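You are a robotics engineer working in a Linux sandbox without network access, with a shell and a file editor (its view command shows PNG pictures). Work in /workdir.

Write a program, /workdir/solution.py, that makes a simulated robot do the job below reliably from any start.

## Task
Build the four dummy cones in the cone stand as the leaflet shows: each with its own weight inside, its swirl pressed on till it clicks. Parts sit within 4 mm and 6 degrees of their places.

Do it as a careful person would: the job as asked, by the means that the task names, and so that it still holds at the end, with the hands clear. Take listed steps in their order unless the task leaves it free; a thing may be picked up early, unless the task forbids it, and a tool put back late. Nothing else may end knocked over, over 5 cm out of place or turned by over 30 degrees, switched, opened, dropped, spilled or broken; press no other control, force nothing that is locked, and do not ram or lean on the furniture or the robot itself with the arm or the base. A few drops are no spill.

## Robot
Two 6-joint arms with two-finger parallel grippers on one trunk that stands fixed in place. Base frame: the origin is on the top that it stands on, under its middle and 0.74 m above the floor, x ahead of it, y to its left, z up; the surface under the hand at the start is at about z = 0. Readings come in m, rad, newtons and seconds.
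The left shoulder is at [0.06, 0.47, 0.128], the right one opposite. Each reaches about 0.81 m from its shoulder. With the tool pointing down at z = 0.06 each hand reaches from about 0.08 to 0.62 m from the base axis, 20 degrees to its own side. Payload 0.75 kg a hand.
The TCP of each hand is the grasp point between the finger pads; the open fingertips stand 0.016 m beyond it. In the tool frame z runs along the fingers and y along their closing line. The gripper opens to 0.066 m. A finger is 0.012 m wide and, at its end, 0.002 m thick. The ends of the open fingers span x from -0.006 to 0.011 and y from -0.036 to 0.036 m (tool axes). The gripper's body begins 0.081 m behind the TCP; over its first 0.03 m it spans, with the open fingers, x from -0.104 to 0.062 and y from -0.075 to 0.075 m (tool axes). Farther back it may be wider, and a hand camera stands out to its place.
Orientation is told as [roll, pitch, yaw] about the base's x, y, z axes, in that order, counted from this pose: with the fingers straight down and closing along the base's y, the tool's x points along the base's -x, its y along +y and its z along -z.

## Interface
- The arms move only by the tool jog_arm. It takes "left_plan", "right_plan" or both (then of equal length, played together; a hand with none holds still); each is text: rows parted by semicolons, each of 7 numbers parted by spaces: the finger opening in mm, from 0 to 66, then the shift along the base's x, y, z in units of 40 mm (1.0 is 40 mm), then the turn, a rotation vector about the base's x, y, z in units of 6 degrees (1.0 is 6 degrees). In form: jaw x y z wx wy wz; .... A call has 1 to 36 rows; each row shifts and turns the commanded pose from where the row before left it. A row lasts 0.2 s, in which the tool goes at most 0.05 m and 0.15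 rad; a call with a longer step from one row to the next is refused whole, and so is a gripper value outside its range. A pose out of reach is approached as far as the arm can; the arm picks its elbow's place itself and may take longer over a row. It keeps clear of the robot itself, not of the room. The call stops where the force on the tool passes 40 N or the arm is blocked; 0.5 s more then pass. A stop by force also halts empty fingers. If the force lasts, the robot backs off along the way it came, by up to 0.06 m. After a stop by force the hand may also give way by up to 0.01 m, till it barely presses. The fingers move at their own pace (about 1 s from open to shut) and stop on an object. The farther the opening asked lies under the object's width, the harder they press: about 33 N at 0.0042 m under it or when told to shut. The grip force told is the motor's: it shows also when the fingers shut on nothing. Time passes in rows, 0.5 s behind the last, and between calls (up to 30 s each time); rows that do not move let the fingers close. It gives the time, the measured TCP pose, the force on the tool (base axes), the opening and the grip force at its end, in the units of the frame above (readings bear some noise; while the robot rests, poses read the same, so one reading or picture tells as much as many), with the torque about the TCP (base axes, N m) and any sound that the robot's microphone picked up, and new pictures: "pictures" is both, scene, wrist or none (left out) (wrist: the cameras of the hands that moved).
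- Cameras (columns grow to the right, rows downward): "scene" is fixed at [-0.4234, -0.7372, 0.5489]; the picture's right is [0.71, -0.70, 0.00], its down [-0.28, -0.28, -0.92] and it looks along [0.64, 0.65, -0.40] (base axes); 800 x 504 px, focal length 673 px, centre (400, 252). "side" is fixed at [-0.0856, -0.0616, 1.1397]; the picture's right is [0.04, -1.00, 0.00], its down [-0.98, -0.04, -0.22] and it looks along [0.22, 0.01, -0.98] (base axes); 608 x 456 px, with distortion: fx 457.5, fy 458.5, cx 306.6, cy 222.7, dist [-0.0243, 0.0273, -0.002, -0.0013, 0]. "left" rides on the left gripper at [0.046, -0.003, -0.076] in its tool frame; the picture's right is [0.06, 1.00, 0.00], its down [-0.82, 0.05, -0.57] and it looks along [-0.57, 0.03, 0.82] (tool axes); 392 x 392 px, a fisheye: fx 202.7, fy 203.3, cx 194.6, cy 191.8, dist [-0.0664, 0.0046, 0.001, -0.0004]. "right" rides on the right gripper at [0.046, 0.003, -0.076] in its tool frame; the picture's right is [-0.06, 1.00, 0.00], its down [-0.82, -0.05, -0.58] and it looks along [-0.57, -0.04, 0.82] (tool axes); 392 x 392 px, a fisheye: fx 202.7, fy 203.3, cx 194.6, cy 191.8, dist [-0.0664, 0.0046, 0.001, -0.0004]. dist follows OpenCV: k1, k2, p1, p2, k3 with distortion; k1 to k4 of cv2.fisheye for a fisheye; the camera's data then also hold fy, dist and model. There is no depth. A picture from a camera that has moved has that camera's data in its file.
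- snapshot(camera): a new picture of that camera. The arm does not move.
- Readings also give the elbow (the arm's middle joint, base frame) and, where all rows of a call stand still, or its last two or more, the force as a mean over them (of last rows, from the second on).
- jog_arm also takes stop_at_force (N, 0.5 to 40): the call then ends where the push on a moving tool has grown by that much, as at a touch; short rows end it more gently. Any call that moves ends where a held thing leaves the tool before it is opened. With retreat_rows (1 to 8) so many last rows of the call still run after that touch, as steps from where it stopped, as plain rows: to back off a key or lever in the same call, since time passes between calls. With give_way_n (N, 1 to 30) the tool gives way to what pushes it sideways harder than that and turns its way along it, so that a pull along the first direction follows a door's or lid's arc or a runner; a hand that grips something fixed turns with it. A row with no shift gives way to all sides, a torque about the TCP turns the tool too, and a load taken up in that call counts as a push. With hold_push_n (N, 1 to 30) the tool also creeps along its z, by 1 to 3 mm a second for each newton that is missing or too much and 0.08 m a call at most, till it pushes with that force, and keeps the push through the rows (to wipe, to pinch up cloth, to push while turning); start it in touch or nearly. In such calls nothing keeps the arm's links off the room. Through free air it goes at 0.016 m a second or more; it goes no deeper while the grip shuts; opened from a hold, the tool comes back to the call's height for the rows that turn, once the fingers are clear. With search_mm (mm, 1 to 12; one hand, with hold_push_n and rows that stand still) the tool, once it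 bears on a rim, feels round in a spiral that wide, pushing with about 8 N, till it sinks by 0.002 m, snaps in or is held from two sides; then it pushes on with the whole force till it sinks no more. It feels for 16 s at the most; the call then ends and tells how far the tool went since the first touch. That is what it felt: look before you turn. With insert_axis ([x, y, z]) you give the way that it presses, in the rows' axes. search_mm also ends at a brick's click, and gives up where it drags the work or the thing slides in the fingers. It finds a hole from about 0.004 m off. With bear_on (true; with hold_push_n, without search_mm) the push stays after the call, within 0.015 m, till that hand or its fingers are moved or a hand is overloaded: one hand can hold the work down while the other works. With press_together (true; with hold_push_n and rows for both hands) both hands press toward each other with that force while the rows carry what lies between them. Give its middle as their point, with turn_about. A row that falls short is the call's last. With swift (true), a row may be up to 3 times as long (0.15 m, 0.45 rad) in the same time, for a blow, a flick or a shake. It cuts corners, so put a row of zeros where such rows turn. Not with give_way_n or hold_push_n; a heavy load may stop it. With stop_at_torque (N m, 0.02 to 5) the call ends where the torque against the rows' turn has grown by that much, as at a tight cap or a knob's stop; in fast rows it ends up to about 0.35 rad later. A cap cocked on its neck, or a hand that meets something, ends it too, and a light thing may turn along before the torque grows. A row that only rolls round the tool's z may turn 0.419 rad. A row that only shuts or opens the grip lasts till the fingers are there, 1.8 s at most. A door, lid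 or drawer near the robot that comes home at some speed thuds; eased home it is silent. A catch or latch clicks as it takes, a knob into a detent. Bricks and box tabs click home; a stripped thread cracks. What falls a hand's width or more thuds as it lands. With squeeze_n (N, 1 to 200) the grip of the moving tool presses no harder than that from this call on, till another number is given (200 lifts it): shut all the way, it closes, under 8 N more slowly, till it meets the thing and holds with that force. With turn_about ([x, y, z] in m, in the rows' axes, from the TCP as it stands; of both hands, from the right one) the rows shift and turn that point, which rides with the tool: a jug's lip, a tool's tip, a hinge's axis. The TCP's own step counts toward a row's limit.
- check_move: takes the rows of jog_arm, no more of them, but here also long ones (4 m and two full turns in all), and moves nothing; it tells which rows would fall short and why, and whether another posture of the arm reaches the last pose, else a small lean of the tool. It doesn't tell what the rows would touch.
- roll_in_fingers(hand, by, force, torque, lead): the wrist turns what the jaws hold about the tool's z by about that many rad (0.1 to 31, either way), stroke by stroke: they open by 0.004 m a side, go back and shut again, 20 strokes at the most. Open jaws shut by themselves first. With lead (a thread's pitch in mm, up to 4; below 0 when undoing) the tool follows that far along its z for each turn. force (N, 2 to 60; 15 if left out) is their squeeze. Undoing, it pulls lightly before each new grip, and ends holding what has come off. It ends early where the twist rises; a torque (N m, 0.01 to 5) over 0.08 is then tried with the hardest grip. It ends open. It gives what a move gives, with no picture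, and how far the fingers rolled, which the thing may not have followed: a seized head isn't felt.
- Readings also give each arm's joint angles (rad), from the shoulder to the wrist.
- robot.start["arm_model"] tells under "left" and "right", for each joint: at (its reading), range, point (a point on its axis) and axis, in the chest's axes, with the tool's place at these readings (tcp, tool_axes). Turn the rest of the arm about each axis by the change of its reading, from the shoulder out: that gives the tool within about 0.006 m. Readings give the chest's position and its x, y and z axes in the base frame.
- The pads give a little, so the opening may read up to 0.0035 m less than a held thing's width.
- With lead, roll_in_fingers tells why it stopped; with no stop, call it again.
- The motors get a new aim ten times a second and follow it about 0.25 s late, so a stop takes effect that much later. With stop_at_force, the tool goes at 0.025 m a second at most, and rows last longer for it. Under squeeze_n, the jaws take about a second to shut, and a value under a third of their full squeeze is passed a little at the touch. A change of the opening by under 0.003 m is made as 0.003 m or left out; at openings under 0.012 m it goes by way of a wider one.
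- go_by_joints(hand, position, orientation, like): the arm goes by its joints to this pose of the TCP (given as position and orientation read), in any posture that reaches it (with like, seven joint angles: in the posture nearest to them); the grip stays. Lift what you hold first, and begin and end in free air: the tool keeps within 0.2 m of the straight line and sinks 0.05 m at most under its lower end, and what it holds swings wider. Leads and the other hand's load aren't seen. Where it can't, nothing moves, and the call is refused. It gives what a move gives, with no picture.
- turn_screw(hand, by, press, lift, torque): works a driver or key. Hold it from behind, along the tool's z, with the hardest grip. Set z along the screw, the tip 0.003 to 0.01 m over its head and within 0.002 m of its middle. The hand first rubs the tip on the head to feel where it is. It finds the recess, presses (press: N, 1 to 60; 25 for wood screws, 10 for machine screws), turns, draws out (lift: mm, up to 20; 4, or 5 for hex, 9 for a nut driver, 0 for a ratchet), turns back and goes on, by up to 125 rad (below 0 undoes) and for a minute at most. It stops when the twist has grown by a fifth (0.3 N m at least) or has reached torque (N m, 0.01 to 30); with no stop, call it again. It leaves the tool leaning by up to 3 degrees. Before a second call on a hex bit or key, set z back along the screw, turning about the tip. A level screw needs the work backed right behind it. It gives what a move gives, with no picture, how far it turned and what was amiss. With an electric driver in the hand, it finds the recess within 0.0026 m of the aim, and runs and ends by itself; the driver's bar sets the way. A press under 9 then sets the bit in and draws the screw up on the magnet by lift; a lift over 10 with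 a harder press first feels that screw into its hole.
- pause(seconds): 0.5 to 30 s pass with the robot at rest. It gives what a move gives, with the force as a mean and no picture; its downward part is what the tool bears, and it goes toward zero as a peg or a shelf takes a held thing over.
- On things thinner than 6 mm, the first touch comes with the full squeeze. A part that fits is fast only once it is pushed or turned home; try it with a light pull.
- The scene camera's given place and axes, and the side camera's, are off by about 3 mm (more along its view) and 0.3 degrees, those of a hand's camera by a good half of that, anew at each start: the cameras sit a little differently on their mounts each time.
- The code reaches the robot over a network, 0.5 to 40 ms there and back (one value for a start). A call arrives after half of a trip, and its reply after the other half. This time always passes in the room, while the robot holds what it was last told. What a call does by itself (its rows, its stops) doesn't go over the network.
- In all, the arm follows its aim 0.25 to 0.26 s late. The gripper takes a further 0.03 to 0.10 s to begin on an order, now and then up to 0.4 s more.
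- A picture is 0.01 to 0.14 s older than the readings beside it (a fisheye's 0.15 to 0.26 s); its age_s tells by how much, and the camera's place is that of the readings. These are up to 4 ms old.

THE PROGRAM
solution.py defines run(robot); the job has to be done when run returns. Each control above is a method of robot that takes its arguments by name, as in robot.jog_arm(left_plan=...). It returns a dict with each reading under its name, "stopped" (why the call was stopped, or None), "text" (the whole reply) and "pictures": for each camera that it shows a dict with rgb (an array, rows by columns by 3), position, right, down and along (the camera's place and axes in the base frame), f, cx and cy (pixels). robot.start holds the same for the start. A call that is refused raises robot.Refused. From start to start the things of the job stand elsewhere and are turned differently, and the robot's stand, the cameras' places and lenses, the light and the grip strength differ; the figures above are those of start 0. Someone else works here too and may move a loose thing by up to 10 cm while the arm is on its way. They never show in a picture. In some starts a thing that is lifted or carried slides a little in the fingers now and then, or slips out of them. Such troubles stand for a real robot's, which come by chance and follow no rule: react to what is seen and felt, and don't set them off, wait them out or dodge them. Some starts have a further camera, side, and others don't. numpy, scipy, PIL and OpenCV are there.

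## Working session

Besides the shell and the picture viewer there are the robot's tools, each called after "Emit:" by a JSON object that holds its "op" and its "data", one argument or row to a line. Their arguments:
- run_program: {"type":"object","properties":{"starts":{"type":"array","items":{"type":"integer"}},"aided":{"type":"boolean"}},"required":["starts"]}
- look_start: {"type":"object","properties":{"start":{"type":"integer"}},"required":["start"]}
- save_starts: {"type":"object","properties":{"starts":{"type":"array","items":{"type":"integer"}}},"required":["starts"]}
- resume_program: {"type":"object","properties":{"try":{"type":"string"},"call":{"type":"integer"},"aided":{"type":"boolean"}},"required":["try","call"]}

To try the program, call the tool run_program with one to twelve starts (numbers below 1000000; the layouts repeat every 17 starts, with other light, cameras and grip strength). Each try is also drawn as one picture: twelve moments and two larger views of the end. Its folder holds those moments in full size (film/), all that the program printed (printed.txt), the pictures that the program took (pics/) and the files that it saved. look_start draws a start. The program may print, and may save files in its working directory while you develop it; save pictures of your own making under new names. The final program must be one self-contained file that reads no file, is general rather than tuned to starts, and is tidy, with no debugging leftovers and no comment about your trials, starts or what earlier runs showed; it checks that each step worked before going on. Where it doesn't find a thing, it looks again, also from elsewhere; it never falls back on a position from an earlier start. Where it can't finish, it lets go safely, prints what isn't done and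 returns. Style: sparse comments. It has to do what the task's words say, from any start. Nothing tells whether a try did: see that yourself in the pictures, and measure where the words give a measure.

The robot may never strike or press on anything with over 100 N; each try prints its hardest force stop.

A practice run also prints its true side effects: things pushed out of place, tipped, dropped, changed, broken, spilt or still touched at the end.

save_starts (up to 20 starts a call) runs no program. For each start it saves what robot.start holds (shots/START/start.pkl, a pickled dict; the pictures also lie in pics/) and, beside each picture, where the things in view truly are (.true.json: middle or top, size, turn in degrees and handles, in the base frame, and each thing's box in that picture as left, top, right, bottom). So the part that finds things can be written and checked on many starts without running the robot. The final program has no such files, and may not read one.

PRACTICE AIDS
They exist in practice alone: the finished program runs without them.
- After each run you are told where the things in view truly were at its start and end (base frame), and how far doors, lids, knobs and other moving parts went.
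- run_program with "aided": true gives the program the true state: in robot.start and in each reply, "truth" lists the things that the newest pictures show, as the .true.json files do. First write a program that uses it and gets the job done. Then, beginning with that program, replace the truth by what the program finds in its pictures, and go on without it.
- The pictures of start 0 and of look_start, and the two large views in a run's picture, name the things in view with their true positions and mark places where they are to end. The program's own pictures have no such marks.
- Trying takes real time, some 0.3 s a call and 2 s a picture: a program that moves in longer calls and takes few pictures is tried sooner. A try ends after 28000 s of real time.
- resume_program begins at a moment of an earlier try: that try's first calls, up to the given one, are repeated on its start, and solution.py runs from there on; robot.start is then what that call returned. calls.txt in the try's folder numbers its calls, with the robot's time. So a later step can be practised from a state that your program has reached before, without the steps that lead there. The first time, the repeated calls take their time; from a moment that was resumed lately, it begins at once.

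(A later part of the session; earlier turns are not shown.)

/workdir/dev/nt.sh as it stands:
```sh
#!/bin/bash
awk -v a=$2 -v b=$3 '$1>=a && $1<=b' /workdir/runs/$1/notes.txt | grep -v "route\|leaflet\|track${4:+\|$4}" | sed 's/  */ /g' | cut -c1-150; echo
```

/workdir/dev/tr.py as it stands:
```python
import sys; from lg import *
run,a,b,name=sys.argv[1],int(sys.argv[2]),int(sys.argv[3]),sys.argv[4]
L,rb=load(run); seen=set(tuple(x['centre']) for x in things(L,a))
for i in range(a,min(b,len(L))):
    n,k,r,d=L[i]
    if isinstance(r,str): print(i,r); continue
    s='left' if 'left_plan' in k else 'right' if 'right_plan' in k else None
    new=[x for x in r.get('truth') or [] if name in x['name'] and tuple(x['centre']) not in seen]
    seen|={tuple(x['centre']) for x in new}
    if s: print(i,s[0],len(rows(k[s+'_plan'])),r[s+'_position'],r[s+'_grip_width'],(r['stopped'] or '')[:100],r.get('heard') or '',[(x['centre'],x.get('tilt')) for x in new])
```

View /workdir/v/a.png

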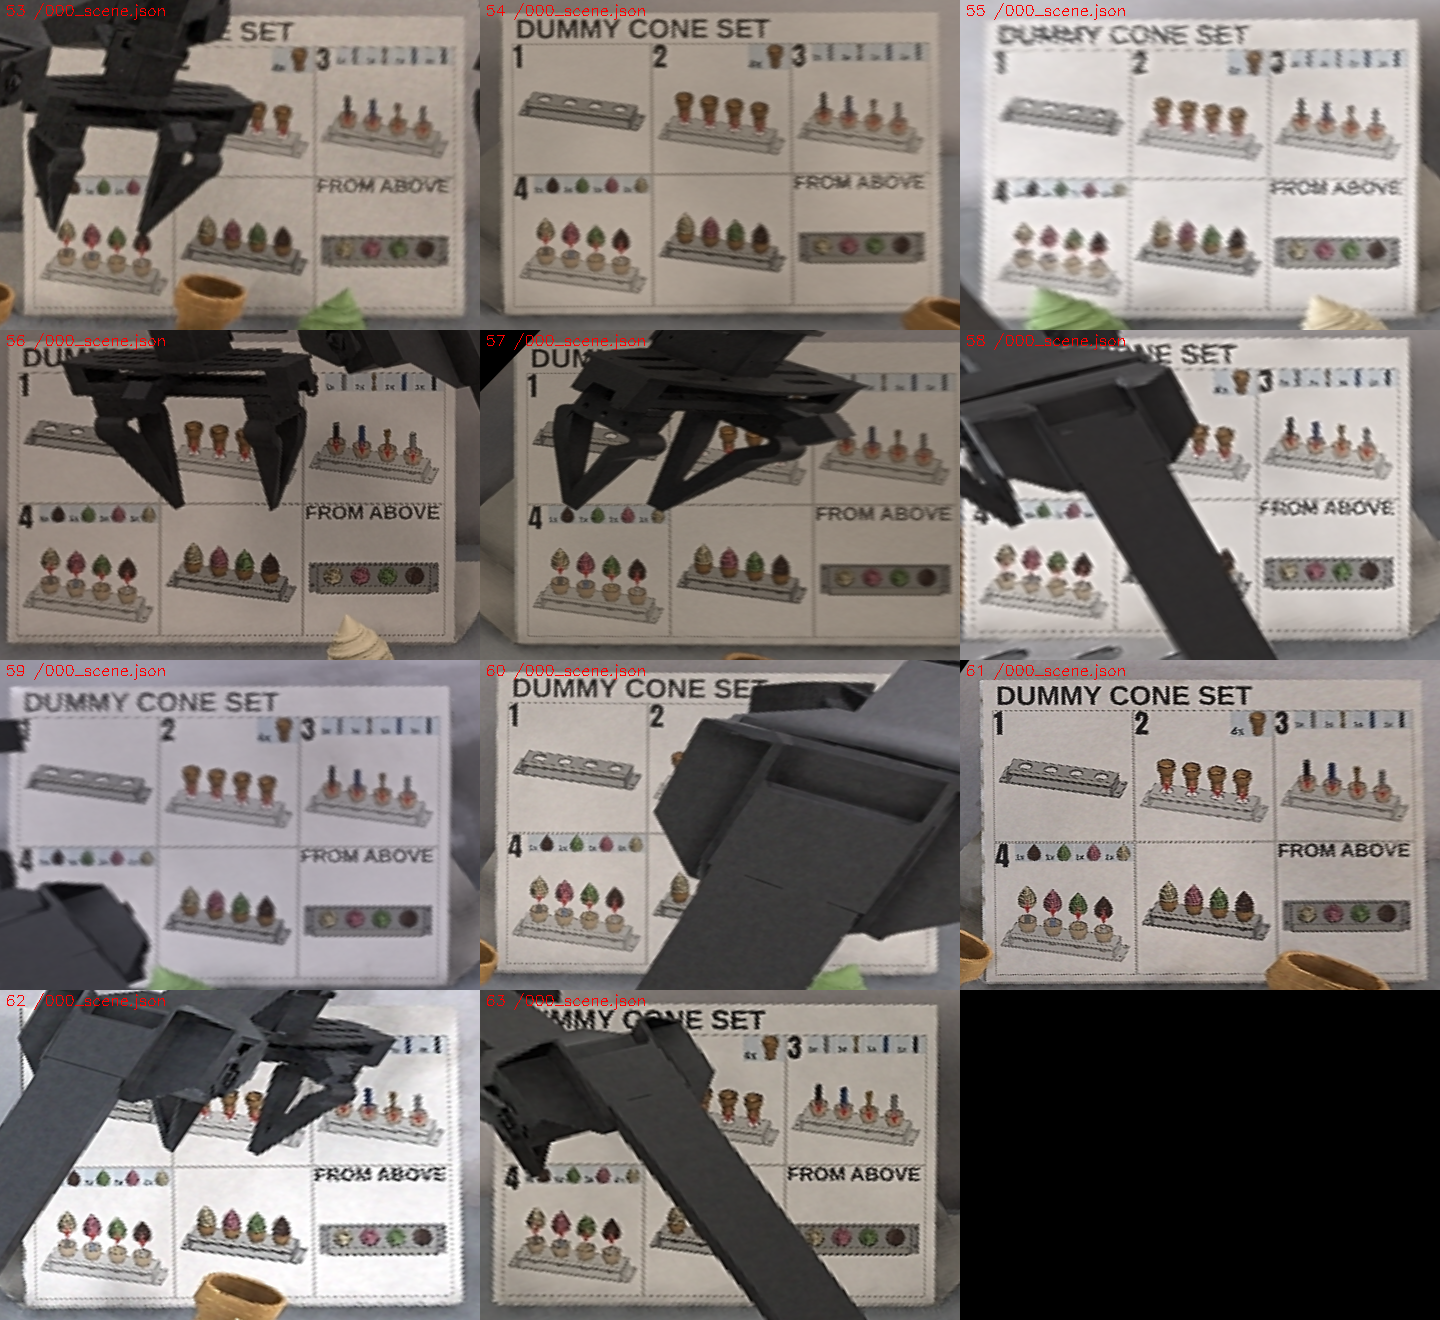

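```bash
cd /workdir && python3 dev/rep.py 019 | grep -v "brown does not\| hold \|PLAN brown" | uniq -f1 -c | cut -c7-140 | sed -n 26,220p
```

```text
1       292 NOTE drag black [-16.9 -2.2 0. ]
1       298 NOTE found black astray None [167.9 -35.3 8.4] 89
1       774 RETRY the brown is not seen in the fingers None
1       774 SETBACK the brown is not seen in the fingers
1 == 019_start46 plans 17 push [12, 20] minshare hand 0.36 placed 0.77
1    66 PLAN brass 2 0.0 left 0 None 
1       74 NOTE DROP brass 3 7
1       127 NOTE not found brass
1    127 PLAN steel 3 0.2 right 10 None 
1       137 NOTE DROP steel 5 11
1       149 NOTE found steel astray None [150.9 116.5 2.7] 85
1       200 NOTE not found brass
1    200 PLAN blue 1 0.0 left 0 None 
1       208 NOTE DROP blue 5 9
1       243 NOTE not found blue
1    243 PLAN black 0 0.0 left 0 None 
1       251 NOTE DROP black 6 11
1       256 NOTE found black astray None [159.2 66.9 19.6] 74
1       293 NOTE not found blue
1    293 PLAN black 0 8.5 left -45 [340. 400.] 
1    320 PLAN steel None 40.0 left 0 None 
1       321 SETBACK the steel has moved
1    322 PLAN steel 3 20.9 left -105 [340. 400.] -1.57
1    345 PLAN steel 3 0.6 left 15 None 
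1       358 SETBACK no further weight is found within reach
1       (no side camera)
1 == 019_start48 plans 19 push [33, 39] minshare hand 0.76 placed 0.74
1    104 PLAN brass 2 0.3 right 10 None 
1       116 NOTE DROP brass 5 8
1       124 NOTE found brass astray None [ 279.7 -119.1 7.1] 88
1    154 PLAN blue 1 0.2 left 10 None 
1       163 NOTE DROP blue 2 10
1       193 NOTE not found blue
1    193 PLAN steel 3 0.0 right 5 None 
1       204 NOTE DROP steel 4 11
1       235 NOTE not found blue
1       287 NOTE not found steel
1    287 PLAN black 0 0.0 left 5 None 
1       297 NOTE DROP black 2 11
1       302 NOTE found black astray None [261.4 1.6 27.5] 89
1       357 NOTE not found steel
1    368 PLAN black 0 0.0 left 0 None 
2       383 SETBACK no further weight is found within reach
1    395 PLAN cream 0 2.5 right 0 [180. 40.] 
1       399 SETBACK the fingers met something beside the cream
1    412 PLAN green 2 0.1 right 5 None 
1       429 RETRY the green swirl did not click None
1       429 SETBACK the green swirl did not click
1      ! 399 right hand out of reach, approached as far as the arm can: row 7 (row 7: the arm would meet the robot's body; 
1 == 019_start49 plans 28 push [20, 33, 33, 20] minshare hand 0.58 placed 0.81
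1    88 PLAN blue 1 0.2 right 10 None 
1       97 NOTE DROP blue 6 7
1       105 NOTE found blue astray None [240.5 58.6 8.4] 89
1    132 PLAN black 0 0.3 left 10 None 
1       140 NOTE DROP black 3 10
1       145 NOTE found black astray None [277.4 -87.5 8.9] 89
1    145 PLAN brass 2 0.0 right 0 None 
1       155 NOTE DROP brass 1 9
1       160 NOTE found brass rack None [ 211.4 -140.3 43.6] 0
1    176 PLAN steel 3 0.0 right 0 None 
1       184 NOTE DROP steel 12 12
1       201 NOTE found steel astray None [ 401.5 -121.7 9.4] 87
1    201 PLAN black None 40.3 right 10 None 
1       205 NOTE drag black [-16.9 2.2 0. ]
1       211 NOTE found black astray None [273.4 -86.1 9. ] 90
1    211 PLAN black None 40.2 right 0 None 
1       216 NOTE drag black [-16.9 2.2 0. ]
1       222 NOTE found black astray None [268.4 -84.9 8.6] 90
1    235 PLAN black 0 8.0 right 55 [ 480. -440.] 
1       239 SETBACK the right arm does not get to its place
1    269 PLAN steel None 40.7 right 10 None 
1       272 NOTE drag steel [16.9 -2.2 0. ]
1       278 NOTE found steel astray None [ 407.1 -124.3 31.8] 53
1    278 PLAN steel 3 7.8 right -60 [ 420. -360.] 
1       286 SETBACK the fingers missed the steel
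1       291 NOTE found steel astray None [ 407.5 -121.2 7.1] 82
1    291 PLAN steel None 40.4 right 0 None 
1       294 NOTE drag steel [16.9 -2.2 0. ]
1       300 NOTE found steel astray None [ 416.3 -119.9 8.6] 88
1    365 PLAN green 2 0.0 right 0 None 
1       375 RETRY the right arm was stopped on its way stopped in row 5 (right hand): the held thing left the tool; the commanded pose
1       375 SETBACK the right arm was stopped on its way [None, 'stopped in row 5 (right hand): the held thing left the tool; the comm
1       383 NOTE found green bench None [ 563.4 -539.8 35. ] 0
1      ! 375 stopped in row 5 (right hand): the held thing left the tool; the commanded pose is now the measured one
1 == 019_start50 plans 22 push [39, 33, 27] minshare hand 0.6 placed 0.79
1    70 PLAN brass 2 0.0 right 0 None 
1       79 NOTE DROP brass 4 8
1       84 NOTE found brass astray None [183.3 -9.3 7.8] 88
1    84 PLAN blue 1 0.0 left 0 None 
1       94 NOTE DROP blue 6 8
1       102 NOTE found blue astray None [184.8 126.7 8. ] 90
1    130 PLAN steel 3 0.0 right 0 None 
1       139 NOTE DROP steel 3 10
1       195 NOTE not found steel
1    195 PLAN black 0 0.0 left 0 None 
1       206 NOTE DROP black 8 11
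1       265 NOTE not found steel
1       268 NOTE found black astray None [184. 85.4 11.2] 85
1    268 PLAN black None 40.5 left 0 None 
1       272 NOTE drag black [16.9 2.2 0. ]
1       278 NOTE found black astray None [194.2 85.9 11.6] 82
1    322 PLAN brass None 41.8 left 0 None 
1       326 NOTE drag brass [16.9 2.2 0. ]
1       332 NOTE found brass astray None [189. -10.7 6.5] 89
1    332 PLAN brass None 40.7 left 0 None 
1       336 NOTE drag brass [16.9 2.2 0. ]
1       342 NOTE found brass astray None [196.8 -10.9 6.8] 89
1    342 PLAN brass 2 20.4 right 90 [ 420. -360.] 1.57
1    356 PLAN brass 2 7.4 right 50 [ 380. -200.] 
1    369 PLAN brass 2 0.0 right 0 None 
2       385 SETBACK no further weight is found within reach
1 == 019_start52 plans 29 push [33, 20, 27] minshare hand 0.54 placed 0.73
1    65 PLAN steel 3 1.0 left 20 None 
1       74 NOTE DROP steel 2 10
1       127 NOTE not found steel
1    127 PLAN brass 2 0.2 left 10 None 
1       134 NOTE DROP brass 7 9
1       139 NOTE found brass astray None [316.9 86.2 7.5] 89
1       190 NOTE not found steel
1    190 PLAN blue 1 0.0 left 0 None 
1       197 NOTE DROP blue 8 9
1       202 NOTE found blue astray None [324.9 176.2 8.9] 86
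1    202 PLAN black 0 0.0 left 0 None 
1       209 NOTE DROP black 3 10
1       240 NOTE found black astray None [318. 60.8 7.8] 89
1    240 PLAN black 0 11.5 left -60 [340. 440.] 
1    265 PLAN blue None 40.1 left 0 None 
1       269 NOTE drag blue [-16.9 2.2 0. ]
1       275 NOTE found blue astray None [316.7 176.9 8.2] 90
1    305 PLAN brass None 40.0 left 0 None 
1       306 SETBACK the brass is not where it was
1       310 NOTE found brass astray None [335.2 89.7 9.3] 87
1    310 PLAN brass None 42.6 left 10 None 
1       313 NOTE drag brass [-16.9 -2.2 0. ]
1       319 NOTE found brass astray None [326.3 87.3 8.9] 89
1    319 PLAN brass None 40.3 left 10 None 
1       322 NOTE drag brass [-16.9 -2.2 0. ]
1       331 NOTE found brass astray None [320.6 85.2 8. ] 89
1    331 PLAN brass None 40.1 left 0 None 
1       334 NOTE drag brass [-16.9 -2.2 0. ]
1       357 NOTE found brass astray None [311.7 81.8 6.8] 89
1    357 PLAN brass None 40.0 left 0 None 
1       361 NOTE drag brass [ -6.5 -15.7 0. ]
1       367 NOTE found brass astray None [305.7 65.7 6.3] 90
1    367 PLAN brass None 40.0 left 0 None 
1       370 NOTE drag brass [ 6.5 -15.7 0. ]
1       376 NOTE found brass astray None [313.4 51. 6.3] 90
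1    376 PLAN brass None 40.0 left 0 None 
1       379 NOTE drag brass [-10.4 -13.5 0. ]
1       433 NOTE not found brass
1       433 SETBACK no further weight is found within reach
1       457 NOTE found brass astray None [309.9 38.9 6.1] 90
1    457 PLAN brass None 40.0 left 0 None 
1       460 NOTE drag brass [ -2.2 -16.9 0. ]
1       486 NOTE found brass astray None [308.9 26.2 6.5] 90
1    499 PLAN brass 2 6.8 right -55 [ 160. -120.] 
1       509 RETRY the right arm was stopped on its way None
1    518 PLAN brass 2 0.7 left 20 None 
0       535 SETBACK no further weight is found within reach
1       (no side camera)
1      ! 509 right hand out of reach, approached as far as the arm can: row 23 (row 23: joint 5 at its end (1 is at the sho
```

```bash
cd /workdir && head -5 runs/020_start60/calls.txt | cut -c1-250; grep -c "" runs/020_*/calls.txt | head -3; grep -l "left the tool" runs/*/notes.txt runs/*/calls.txt 2>/dev/null; cd dev; python3 tr.py 019_start46 200 245 weight | head -14; python3 tr.py 019_start48 154 193 weight | head -14;  python3 tr.py 019_start50 130 195 weight | head -14
```

```text
1 5.1 s jog_arm
2 8.0 s jog_arm
3 10.0 s jog_arm
4 13.5 s jog_arm
5 17.4 s jog_arm
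runs/020_start51/calls.txt:223
runs/020_start53/calls.txt:243
runs/020_start54/calls.txt:222
runs/011_start18/notes.txt
runs/011_start21/notes.txt
runs/011_start26/notes.txt
runs/017_start32/notes.txt
runs/017_start37/notes.txt
runs/019_start49/notes.txt
200 l 10 [0.2244, 0.583, 0.2481] 0.0661   []
201 l 26 [0.116, 0.149, 0.1245] 0.036   []
202 l 1 [0.1133, 0.1421, 0.1106] 0.036   []
203 l 8 [0.1118, 0.1406, 0.0864] 0.036   []
204 l 1 [0.1131, 0.1425, 0.0842] 0.036   []
205 l 4 [0.1132, 0.1422, 0.084] 0.0164   []
206 l 4 [0.1133, 0.1434, 0.1117] 0.0164   [([0.105, 0.141, 0.072], 0)]
207 l 6 [0.1733, 0.1091, 0.1769] 0.0276   [([0.073, 0.112, 0.022], 95), ([0.139, 0.12, 0.009], 90)]
208 l 2 [0.1746, 0.1082, 0.1769] 0.0   [([-0.178, 0.05, 0.009], 90)]
209 l 2 [0.1747, 0.1081, 0.177] 0.0301  thud [([-0.301, 0.034, -0.731], 90)]
210 l 2 [0.1756, 0.1073, 0.1863] 0.0301   []
211 l 4 [0.1705, 0.1145, 0.1717] 0.0661   []
212 l 15 [0.0791, 0.1378, 0.1741] 0.0661   []
213 l 28 [0.2335, 0.1939, 0.1733] 0.0661   []
154 r 8 [0.3955, -0.042, 0.1324] 0.0238   []
155 r 25 [0.2885, -0.5419, 0.2368] 0.0659   []
156 l 24 [0.2559, 0.0862, 0.1198] 0.036   []
157 l 1 [0.2533, 0.0813, 0.1102] 0.036   []
158 l 8 [0.2528, 0.08, 0.0823] 0.036   []
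159 l 1 [0.2528, 0.0815, 0.0822] 0.036   []
160 l 4 [0.2533, 0.0822, 0.0831] 0.0166   []
161 l 4 [0.2542, 0.0819, 0.1086] 0.0166   [([0.256, 0.091, 0.07], 1)]
162 l 3 [0.2564, 0.0777, 0.1891] 0.0275   [([0.225, 0.086, 0.027], 115)]
163 l 2 [0.2567, 0.0779, 0.191] 0.0   [([0.048, -0.065, 0.009], 90)]
164 l 2 [0.2567, 0.078, 0.1915] 0.0301   [([-0.065, -0.152, 0.009], 90)]
165 l 2 [0.2571, 0.0775, 0.2002] 0.0301  thud, thud, thud [([-0.287, -0.057, -0.683], 121)]
166 l 5 [0.2562, 0.0797, 0.1651] 0.0659   [([-0.523, 0.04, -0.731], 90)]
167 l 15 [0.1541, 0.0845, 0.1703] 0.0659   []
130 l 8 [0.2917, 0.0349, 0.1331] 0.0237   []
131 l 25 [0.2926, 0.5394, 0.2336] 0.0655   []
132 r 33 [0.1631, 0.0276, 0.116] 0.0359   []
133 r 1 [0.1583, 0.0354, 0.11] 0.0359   []
134 r 1 [0.1583, 0.0349, 0.106] 0.0359   []
135 r 7 [0.1598, 0.0332, 0.0832] 0.0359   []
136 r 4 [0.1595, 0.0323, 0.0809] 0.017   []
137 r 4 [0.1609, 0.033, 0.1083] 0.017   [([0.157, 0.031, 0.072], 0)]
138 r 4 [0.203, 0.0051, 0.1802] 0.0289   [([0.048, -0.017, 0.009], 90)]
139 r 2 [0.2037, 0.0045, 0.18] 0.0   [([-0.136, -0.107, 0.009], 90)]
140 r 2 [0.2038, 0.0043, 0.1801] 0.03  thud [([-0.215, -0.163, -0.719], 91)]
141 r 2 [0.2036, 0.002, 0.1844] 0.03   [([-0.22, -0.16, -0.731], 90)]
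142 r 3 [0.2042, 0.0029, 0.1721] 0.0659   []
143 r 15 [0.2673, -0.0729, 0.1703] 0.0659   []
```

```bash
cd /workdir/dev && ./nt.sh 019_start45 262 278 "settle"; OMP_NUM_THREADS=1 C=4 python3 replay.py 019_start45 "range(255,279)"
```

```text
262 refit 0.75
262 sight steel [198.6 -86.9 43.8] [ 0. 75.] 90
265 NOTE drag steel [-16.9 2.2 0. ]
266 dragged [-3.7 1.3 0.2 3. 0.7 9.5] [-1.8 4.4 7. ]
267 dragged [ 3. -4.1 -3.7 -13.5 5.8 -10.7] [0.8 2.7 0.3]
271 seat stand 0 0.36 18 [0.4 0.4 0.7] 0.0
271 seat stand 3 0.44 34 [ 0.8 -1.1 0.3] 1.0
271 seat rack None 0.2 18 [-0.1 0.2 0. ] 0.98
271 seat rack None 0.22 20 [-0.4 0.2 -0.2] 0.95
271 seat rack None 0.27 41 [-0.2 0.1 0.4] 0.94
271 seat rack None 0.29 49 [-0.3 -0.2 -0.3] 0.95
271 lead steel [177. -78. 9.] 1.1894453383684158
271 locate steel [ 187.6 -106. -13.2] lean 64 share 0.53 n 35 fill 0.87 gap -38.4
271 lead steel [ 231. -186. 118.] 1.7133905901908875
271 lead steel [ 231. -186. 118.] 1.7133905901908875
274 seat stand 0 0.5 25 [ 0. -0.3 -0.6] 0.07
274 seat stand 3 0.56 42 [ 0.4 -1.3 -0.2] 1.0
274 seat rack None 0.19 14 [ 0.1 0.1 -0. ] 1.0
274 seat rack None 0.24 24 [0.5 0.5 0.5] 1.0
274 seat rack None 0.23 27 [-0.1 -0. -0.1] 1.0
274 seat rack None 0.23 39 [0.1 1.1 1.3] 0.98
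274 lead steel [ 297. -216. 9.] 3.5504491991996767
274 locate steel [ 310.5 -233.7 -20.6] lean 47 share 0.62 n 33 fill 1.00 gap -53.6
274 lead steel [ 63. -150. 9.] 2.793839818954468
274 lead steel [ 63. -150. 9.] 2.793839818954468
277 seat stand 0 0.54 27 [-0.3 -0.1 -0.5] 0.46
277 seat stand 3 0.59 41 [ 0.8 -0.7 0. ] 0.85
277 lead steel [ 183. -138. 22.] 2.3688828048706054
277 NOTE found steel stand 3 [ 245.7 -119.4 48.6] 0
277 PLAN black None 42.8 left 10 None 
```

View /workdir/v/a.png

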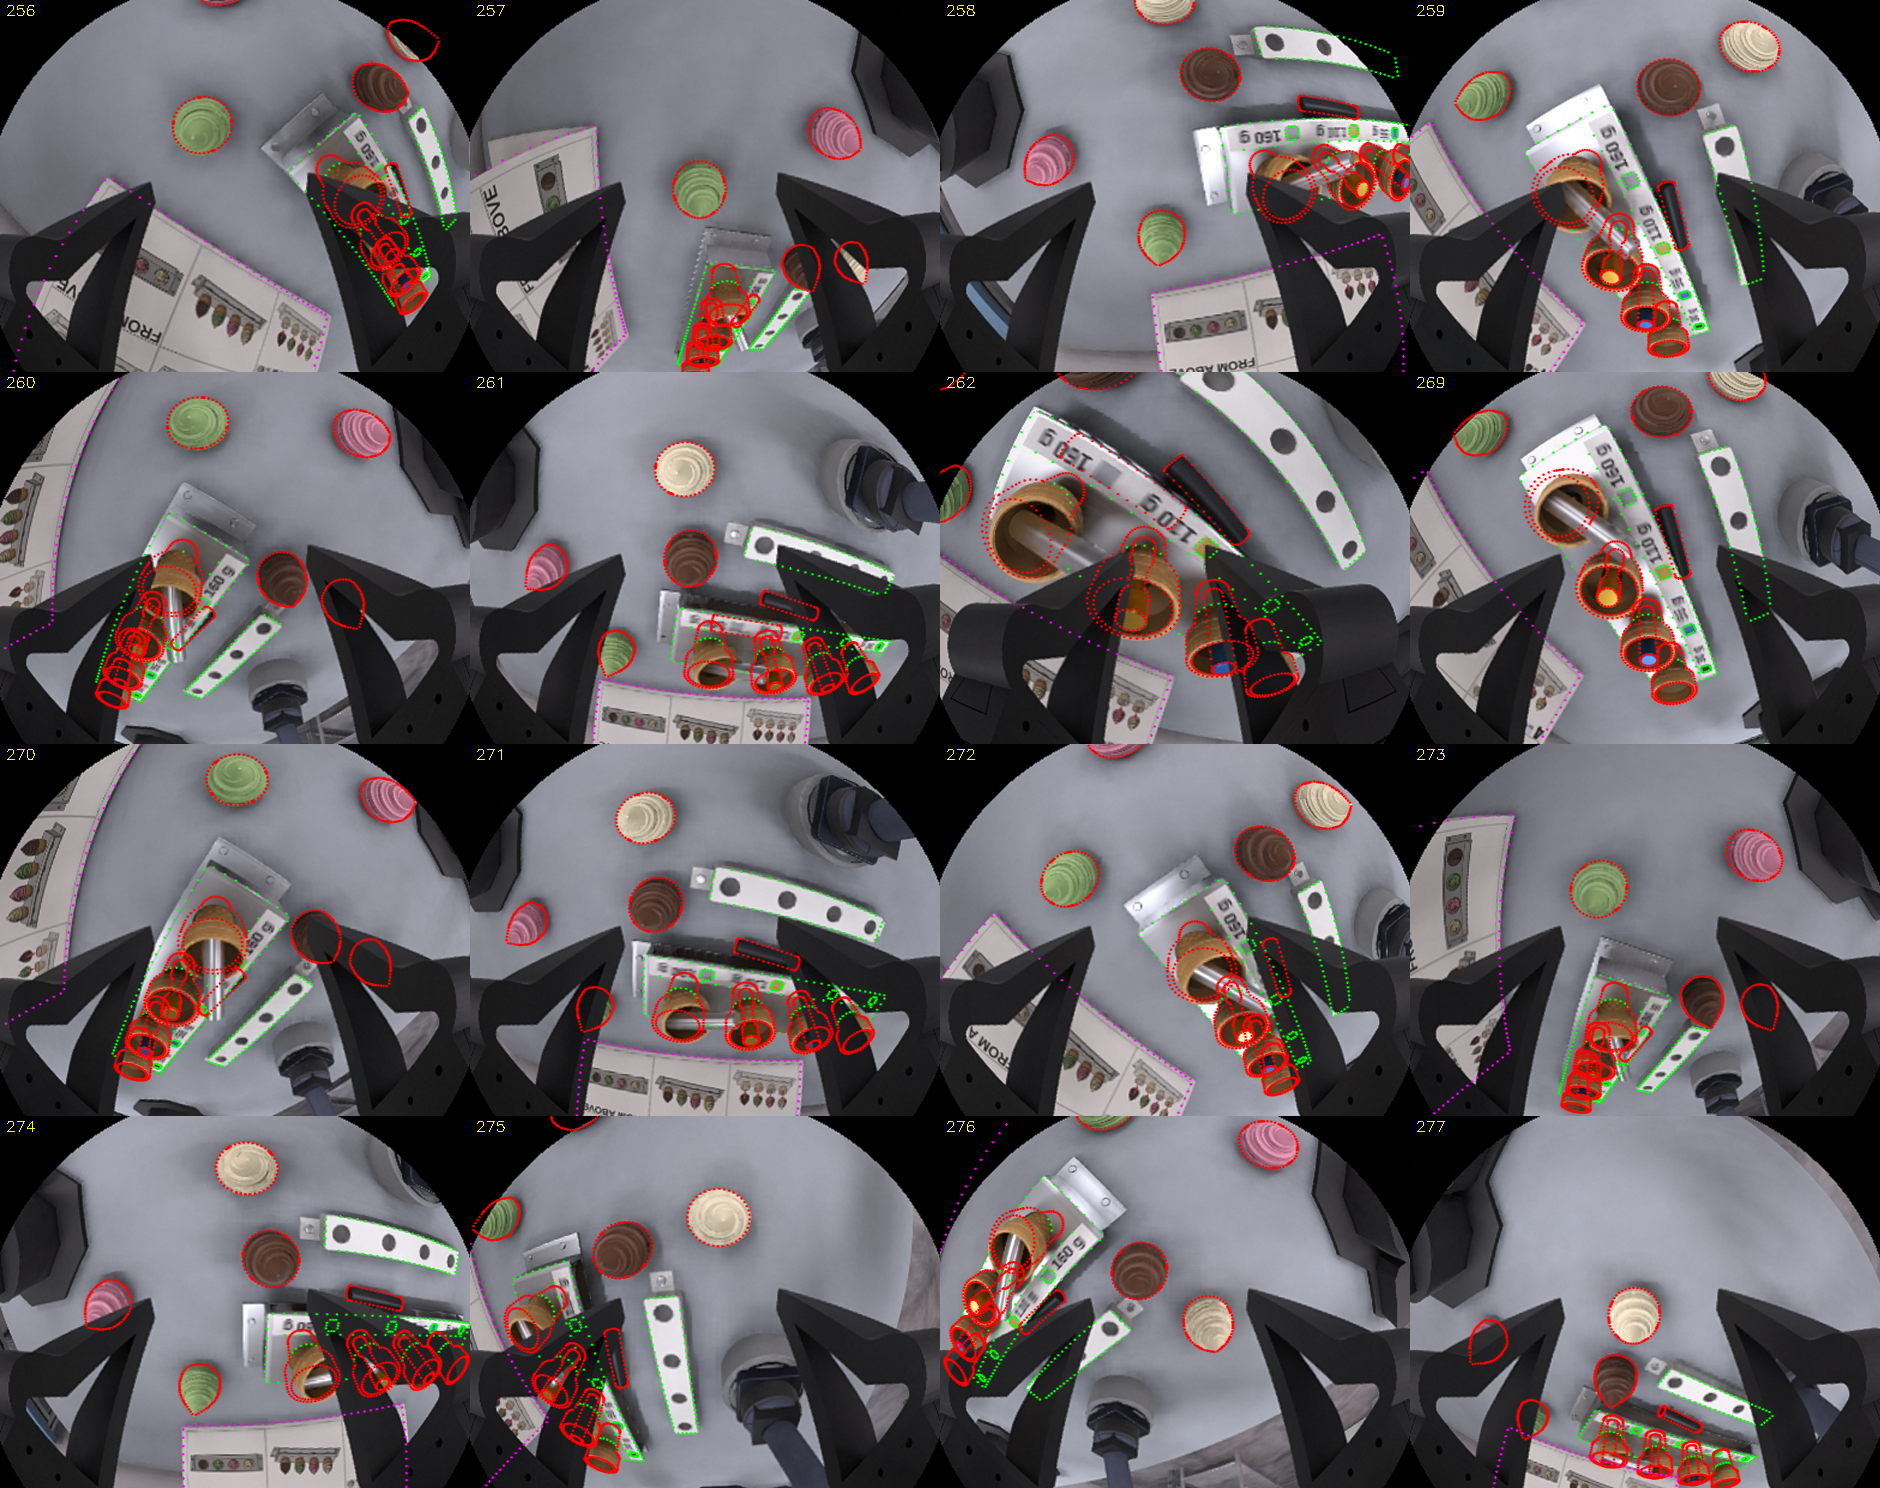

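```bash
cd /workdir/dev && ./nt.sh 019_start46 74 127 "settle\|seat\|fixed" | uniq | head -30; OMP_NUM_THREADS=1 C=4 python3 replay.py 019_start46 "range(76,88)"
```

```text
74 NOTE DROP brass 3 7
74 RETRY dropped None
74 SETBACK dropped [None, None]
79 lead brass [101.1 -12. 36. ] 2.928
79 locate brass [73. -7.1 12.3] lean 56 share 0.54 n 88 fill 0.70 gap -16.7
79 lead brass [ 83.1 -12. 9. ] 2.806296832084656
82 lead brass [ 89.1 -18. 9. ] 4.4873515136241915
82 locate brass [ 82.4 -15.1 0.1] lean 31 share 0.52 n 76 fill 0.49 gap -37.8
82 lead brass [101.1 -12. 36. ] 2.928
82 locate brass [ 82.9 -13.2 11.9] lean 38 share 0.47 n 69 fill 0.40 gap -24.4
82 lead brass [ 89.1 -18. 9. ] 1.4873515136241915
82 locate brass [ 82.4 -15.1 0.1] lean 31 share 0.52 n 76 fill 0.49 gap -37.8
82 lead brass [71.1 0. 36. ] 0.7086250229477882
85 lead brass [101.1 -12. 36. ] 2.5729999809265136
85 locate brass [ 77.5 -11.4 14.6] lean 49 share 0.52 n 97 fill 0.37 gap -17.6
85 lead brass [71.1 0. 36. ] 2.2207344515919685
85 locate brass [ 87. -13.7 -2.3] lean 22 share 0.51 n 84 fill 0.41 gap -41.8
85 lead brass [59.1 -6. 9. ] 1.4117655522823334
85 locate brass [ 82. -15.9 3.3] lean 33 share 0.50 n 83 fill 0.47 gap -34.3
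85 lead brass [-252.9 -660. 9. ] -102.44250001013279
87 lead brass [-252.9 -660. 9. ] -102.44250001013279
90 lead brass [-252.9 -660. 9. ] -102.44250001013279
93 lead brass [101.1 -12. 36. ] 3.5729999809265136
96 lead brass [101.1 -12. 36. ] 6.2355000047683715
96 locate brass [81.8 -9.3 21.8] lean 48 share 0.50 n 76 fill 0.14 gap -10.8
96 lead brass [ 89.1 -18. 9. ] 4.109851489465684
96 locate brass [ 80.1 -14.1 7.3] lean 35 share 0.50 n 72 fill 0.19 gap -29.9
96 lead brass [101.1 -12. 36. ] 3.2355000047683715
96 locate brass [81.8 -9.3 21.8] lean 48 share 0.50 n 76 fill 0.14 gap -10.8
96 lead brass [ 89.1 -18. 9. ] 1.109851489465684
```

View /workdir/v/a.png

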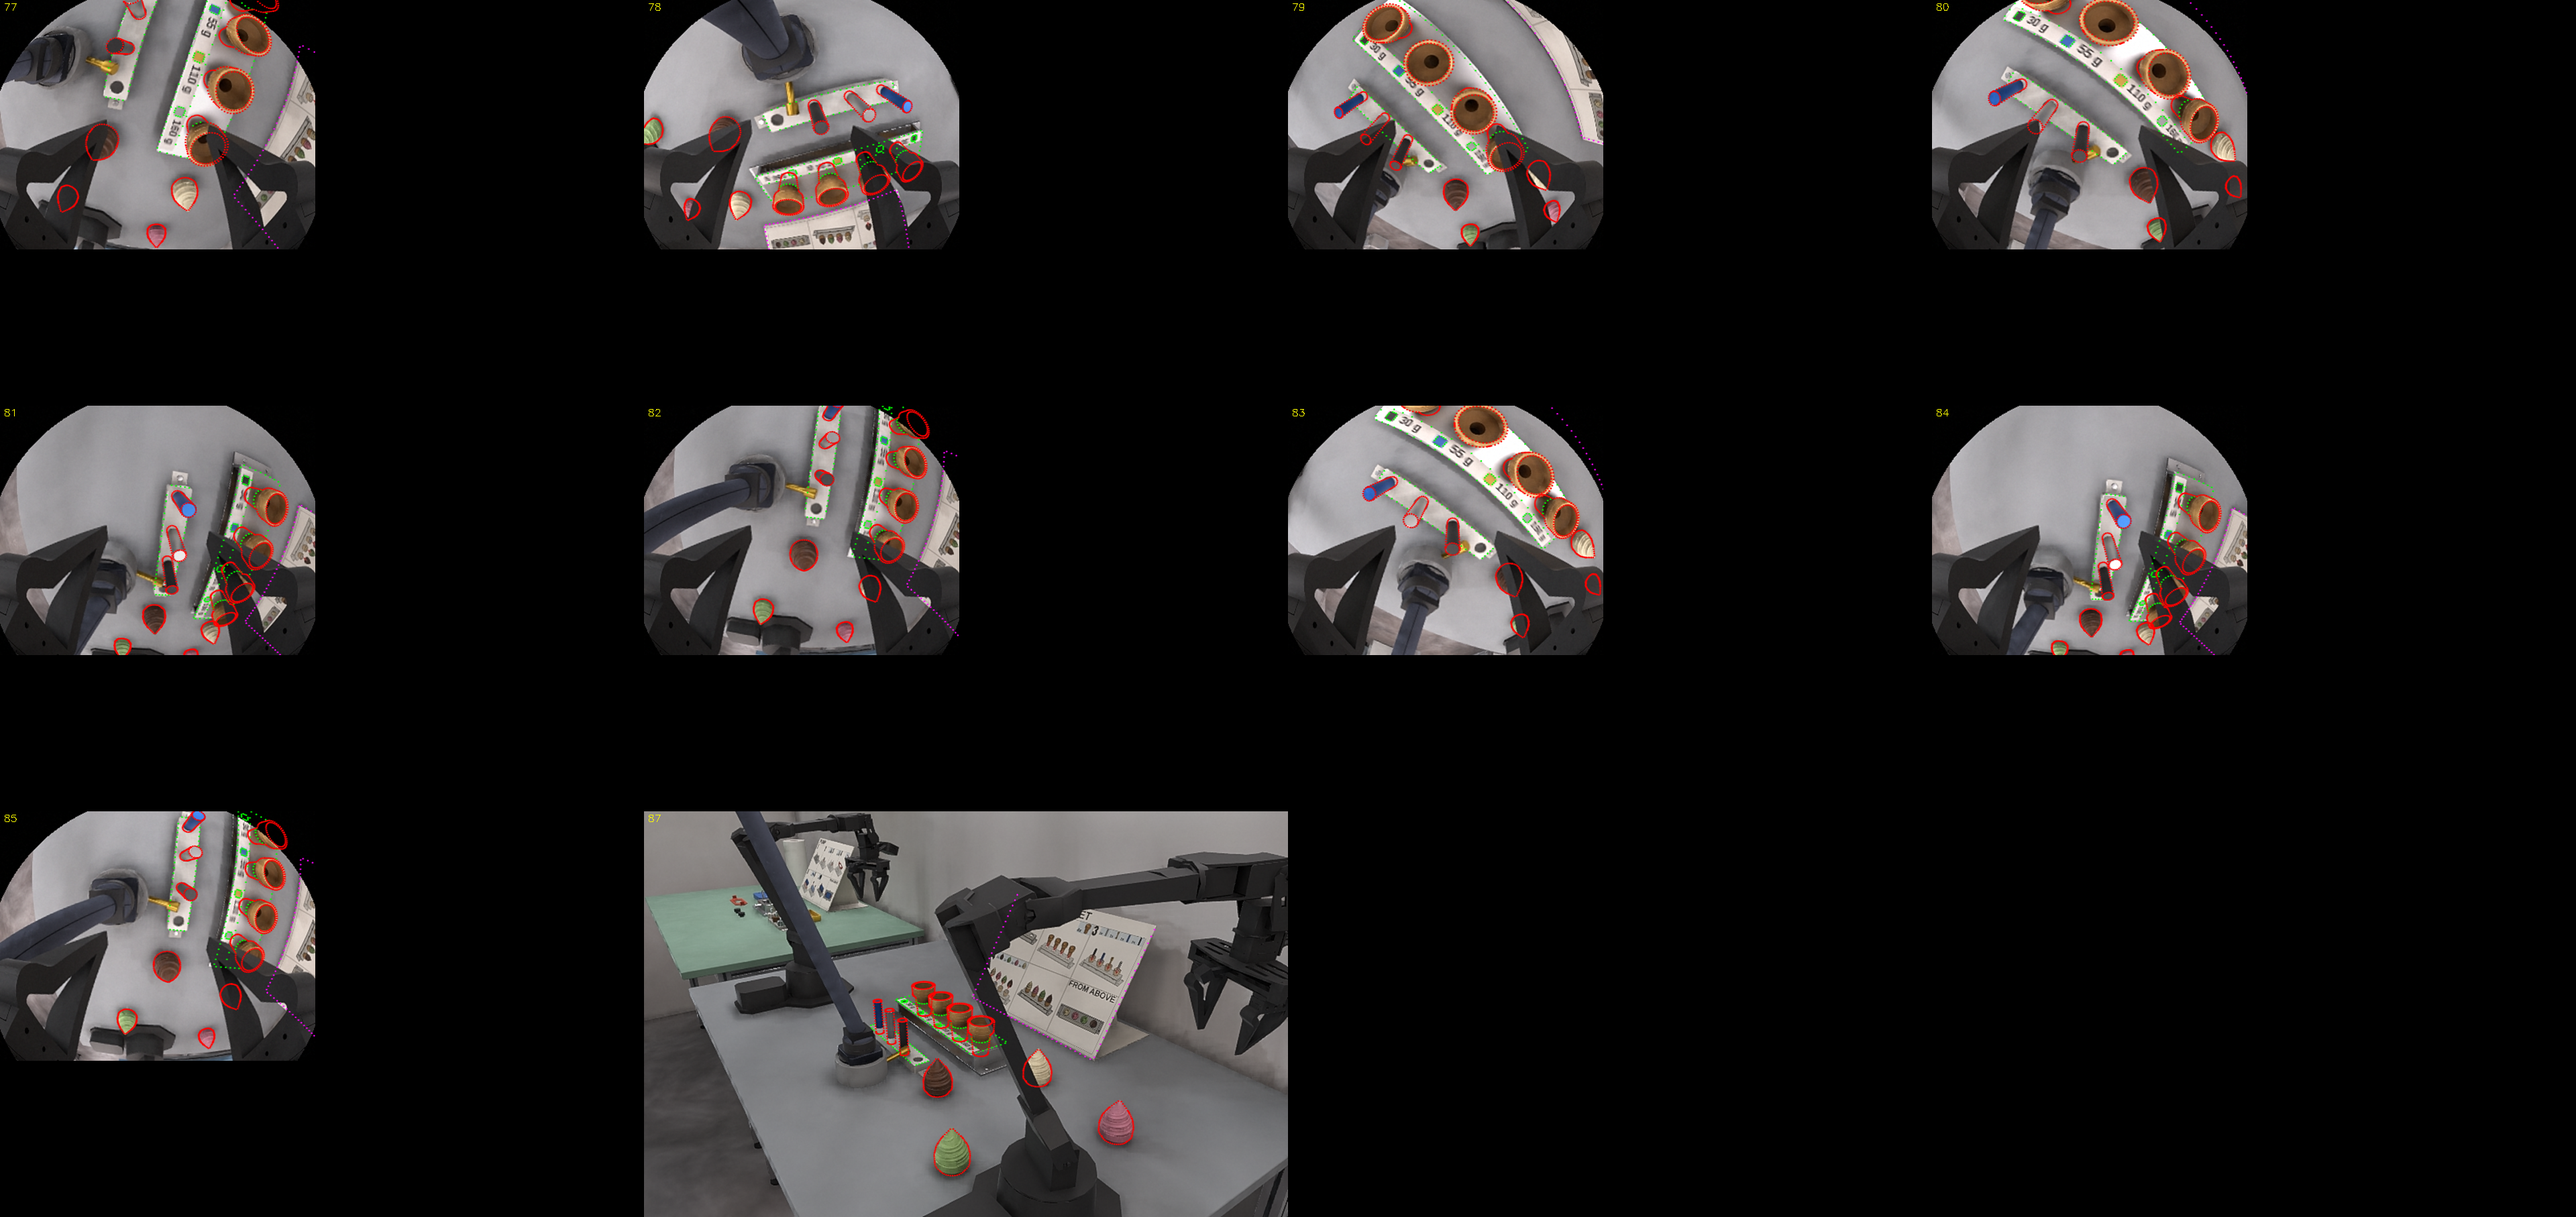

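```bash
cd /workdir/dev && ./nt.sh 019_start52 74 127 "settle\|seat\|fixed" | uniq | head -24; python3 tr.py 019_start52 72 78 weight; OMP_NUM_THREADS=1 C=3 python3 replay.py 019_start52 "range(76,83)"; cp ../v/a.png ../v/b.png;  ./nt.sh 019_start48 235 287 "settle\|seat\|fixed" | uniq | head -14; python3 tr.py 019_start48 200 208 weight; OMP_NUM_THREADS=1 C=3 python3 replay.py 019_start48 "range(236,243)"; python3 -c "
import cv2,numpy as np
cv2.imwrite('../v/a.png',np.vstack([cv2.imread('../v/b.png')[:744],cv2.imread('../v/a.png')[:744]]))"
```

```text
74 NOTE DROP steel 2 10
74 RETRY dropped None
74 SETBACK dropped [None, None]
79 lead steel [196. 132. 9.] 2.982
79 locate steel [219.1 117. 2.3] lean 73 share 0.35 n 48 fill 0.85 gap -17.4
79 lead steel [214. 144. 36.] 2.428
79 locate steel [218.8 140.5 20.7] lean 51 share 0.40 n 64 fill 0.80 gap -10.9
79 lead steel [226. 114. 9.] 2.6001250214576723
79 locate steel [227.1 117.8 11.6] lean 66 share 0.35 n 47 fill 0.83 gap -12.3
79 lead steel [250. 168. 85.] 1.5286327767372132
82 lead steel [292. 150. 9.] 3.2473788030147555
82 locate steel [290.5 172.5 33.2] lean 13 share 0.29 n 32 fill 0.13 gap -6.9
82 lead steel [292. 174. 36.] 2.8905195264816284
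82 locate steel [287.7 177.1 16.1] lean 25 share 0.37 n 38 fill 0.17 gap -23.0
82 lead steel [226. 150. 9.] 3.026179689139128
82 locate steel [223.9 126. 15.2] lean 55 share 0.41 n 55 fill 0.86 gap -14.3
82 lead steel [196. 132. 9.] 2.982
85 lead steel [196. 132. 9.] 5.982
85 locate steel [223.8 118.6 10. ] lean 66 share 0.35 n 58 fill 0.89 gap -14.1
85 lead steel [226. 114. 9.] 5.092457062721253
85 locate steel [223.9 119. 9.8] lean 65 share 0.36 n 60 fill 0.89 gap -14.5
85 lead steel [208. 144. 36.] 3.325124946117401
85 locate steel [222.9 122.2 11.2] lean 63 share 0.35 n 58 fill 0.87 gap -14.2
85 lead steel [232. 168. 66.] 2.4945233755111693
72 l 4 [0.2601, 0.1299, 0.1078] 0.0171   [([0.255, 0.13, 0.073], 1)]
73 l 3 [0.264, 0.127, 0.1677] 0.0291   [([0.233, 0.13, 0.028], 114)]
74 l 2 [0.2641, 0.127, 0.1694] 0.0   [([0.223, 0.131, 0.023], 113)]
75 l 2 [0.2647, 0.1277, 0.1697] 0.03   []
76 l 2 [0.2644, 0.1283, 0.1788] 0.03   []
77 l 6 [0.2666, 0.1263, 0.164] 0.0661   []
235 lead blue [-109.7 -660. 9. ] -102.54082030057907
235 NOTE not found blue
238 lead steel [286.3 -66. 22. ] 1.9456054714918136
238 locate steel [286.7 -43.9 26.8] lean 76 share 0.27 n 31 fill 0.34 gap 8.9
238 lead steel [280.3 84. 50. ] 1.584460937976837
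241 lead steel [286.3 -12. 9. ] 3.0732578999996187
244 lead steel [286.3 60. 9. ] 4.884859389781952
244 locate steel [284.1 57. 12.2] lean 49 share 0.27 n 35 fill 0.31 gap -19.9
244 lead steel [286.3 -6. 9. ] 3.2510000608563425
244 locate steel [281.1 66.7 -0.7] lean 90 share 0.24 n 32 fill 0.29 gap -9.8
244 lead steel [226.3 54. 9. ] 3.543226546764374
247 lead steel [226.3 54. 9. ] 3.2552265293598177
250 lead steel [292.3 -18. 36. ] 3.502921727180481
253 lead steel [ 136.3 -192. 9. ] 6.825570359051228
200 r 1 [0.2632, 0.0251, 0.0823] 0.036   []
201 r 4 [0.2629, 0.0253, 0.0822] 0.017   [([0.256, 0.03, 0.044], 1)]
202 r 4 [0.2638, 0.0271, 0.1095] 0.017   [([0.257, 0.031, 0.071], 1)]
203 r 5 [0.3037, -0.0015, 0.1799] 0.029   [([0.228, 0.005, 0.025], 107)]
204 r 2 [0.305, -0.002, 0.1798] 0.0   [([0.088, 0.056, 0.009], 90)]
205 r 2 [0.3048, -0.0019, 0.1792] 0.0301   [([0.013, 0.073, 0.009], 90)]
206 r 2 [0.3049, -0.0031, 0.1855] 0.0301   []
207 r 27 [0.2845, -0.5413, 0.2389] 0.0659   []
```

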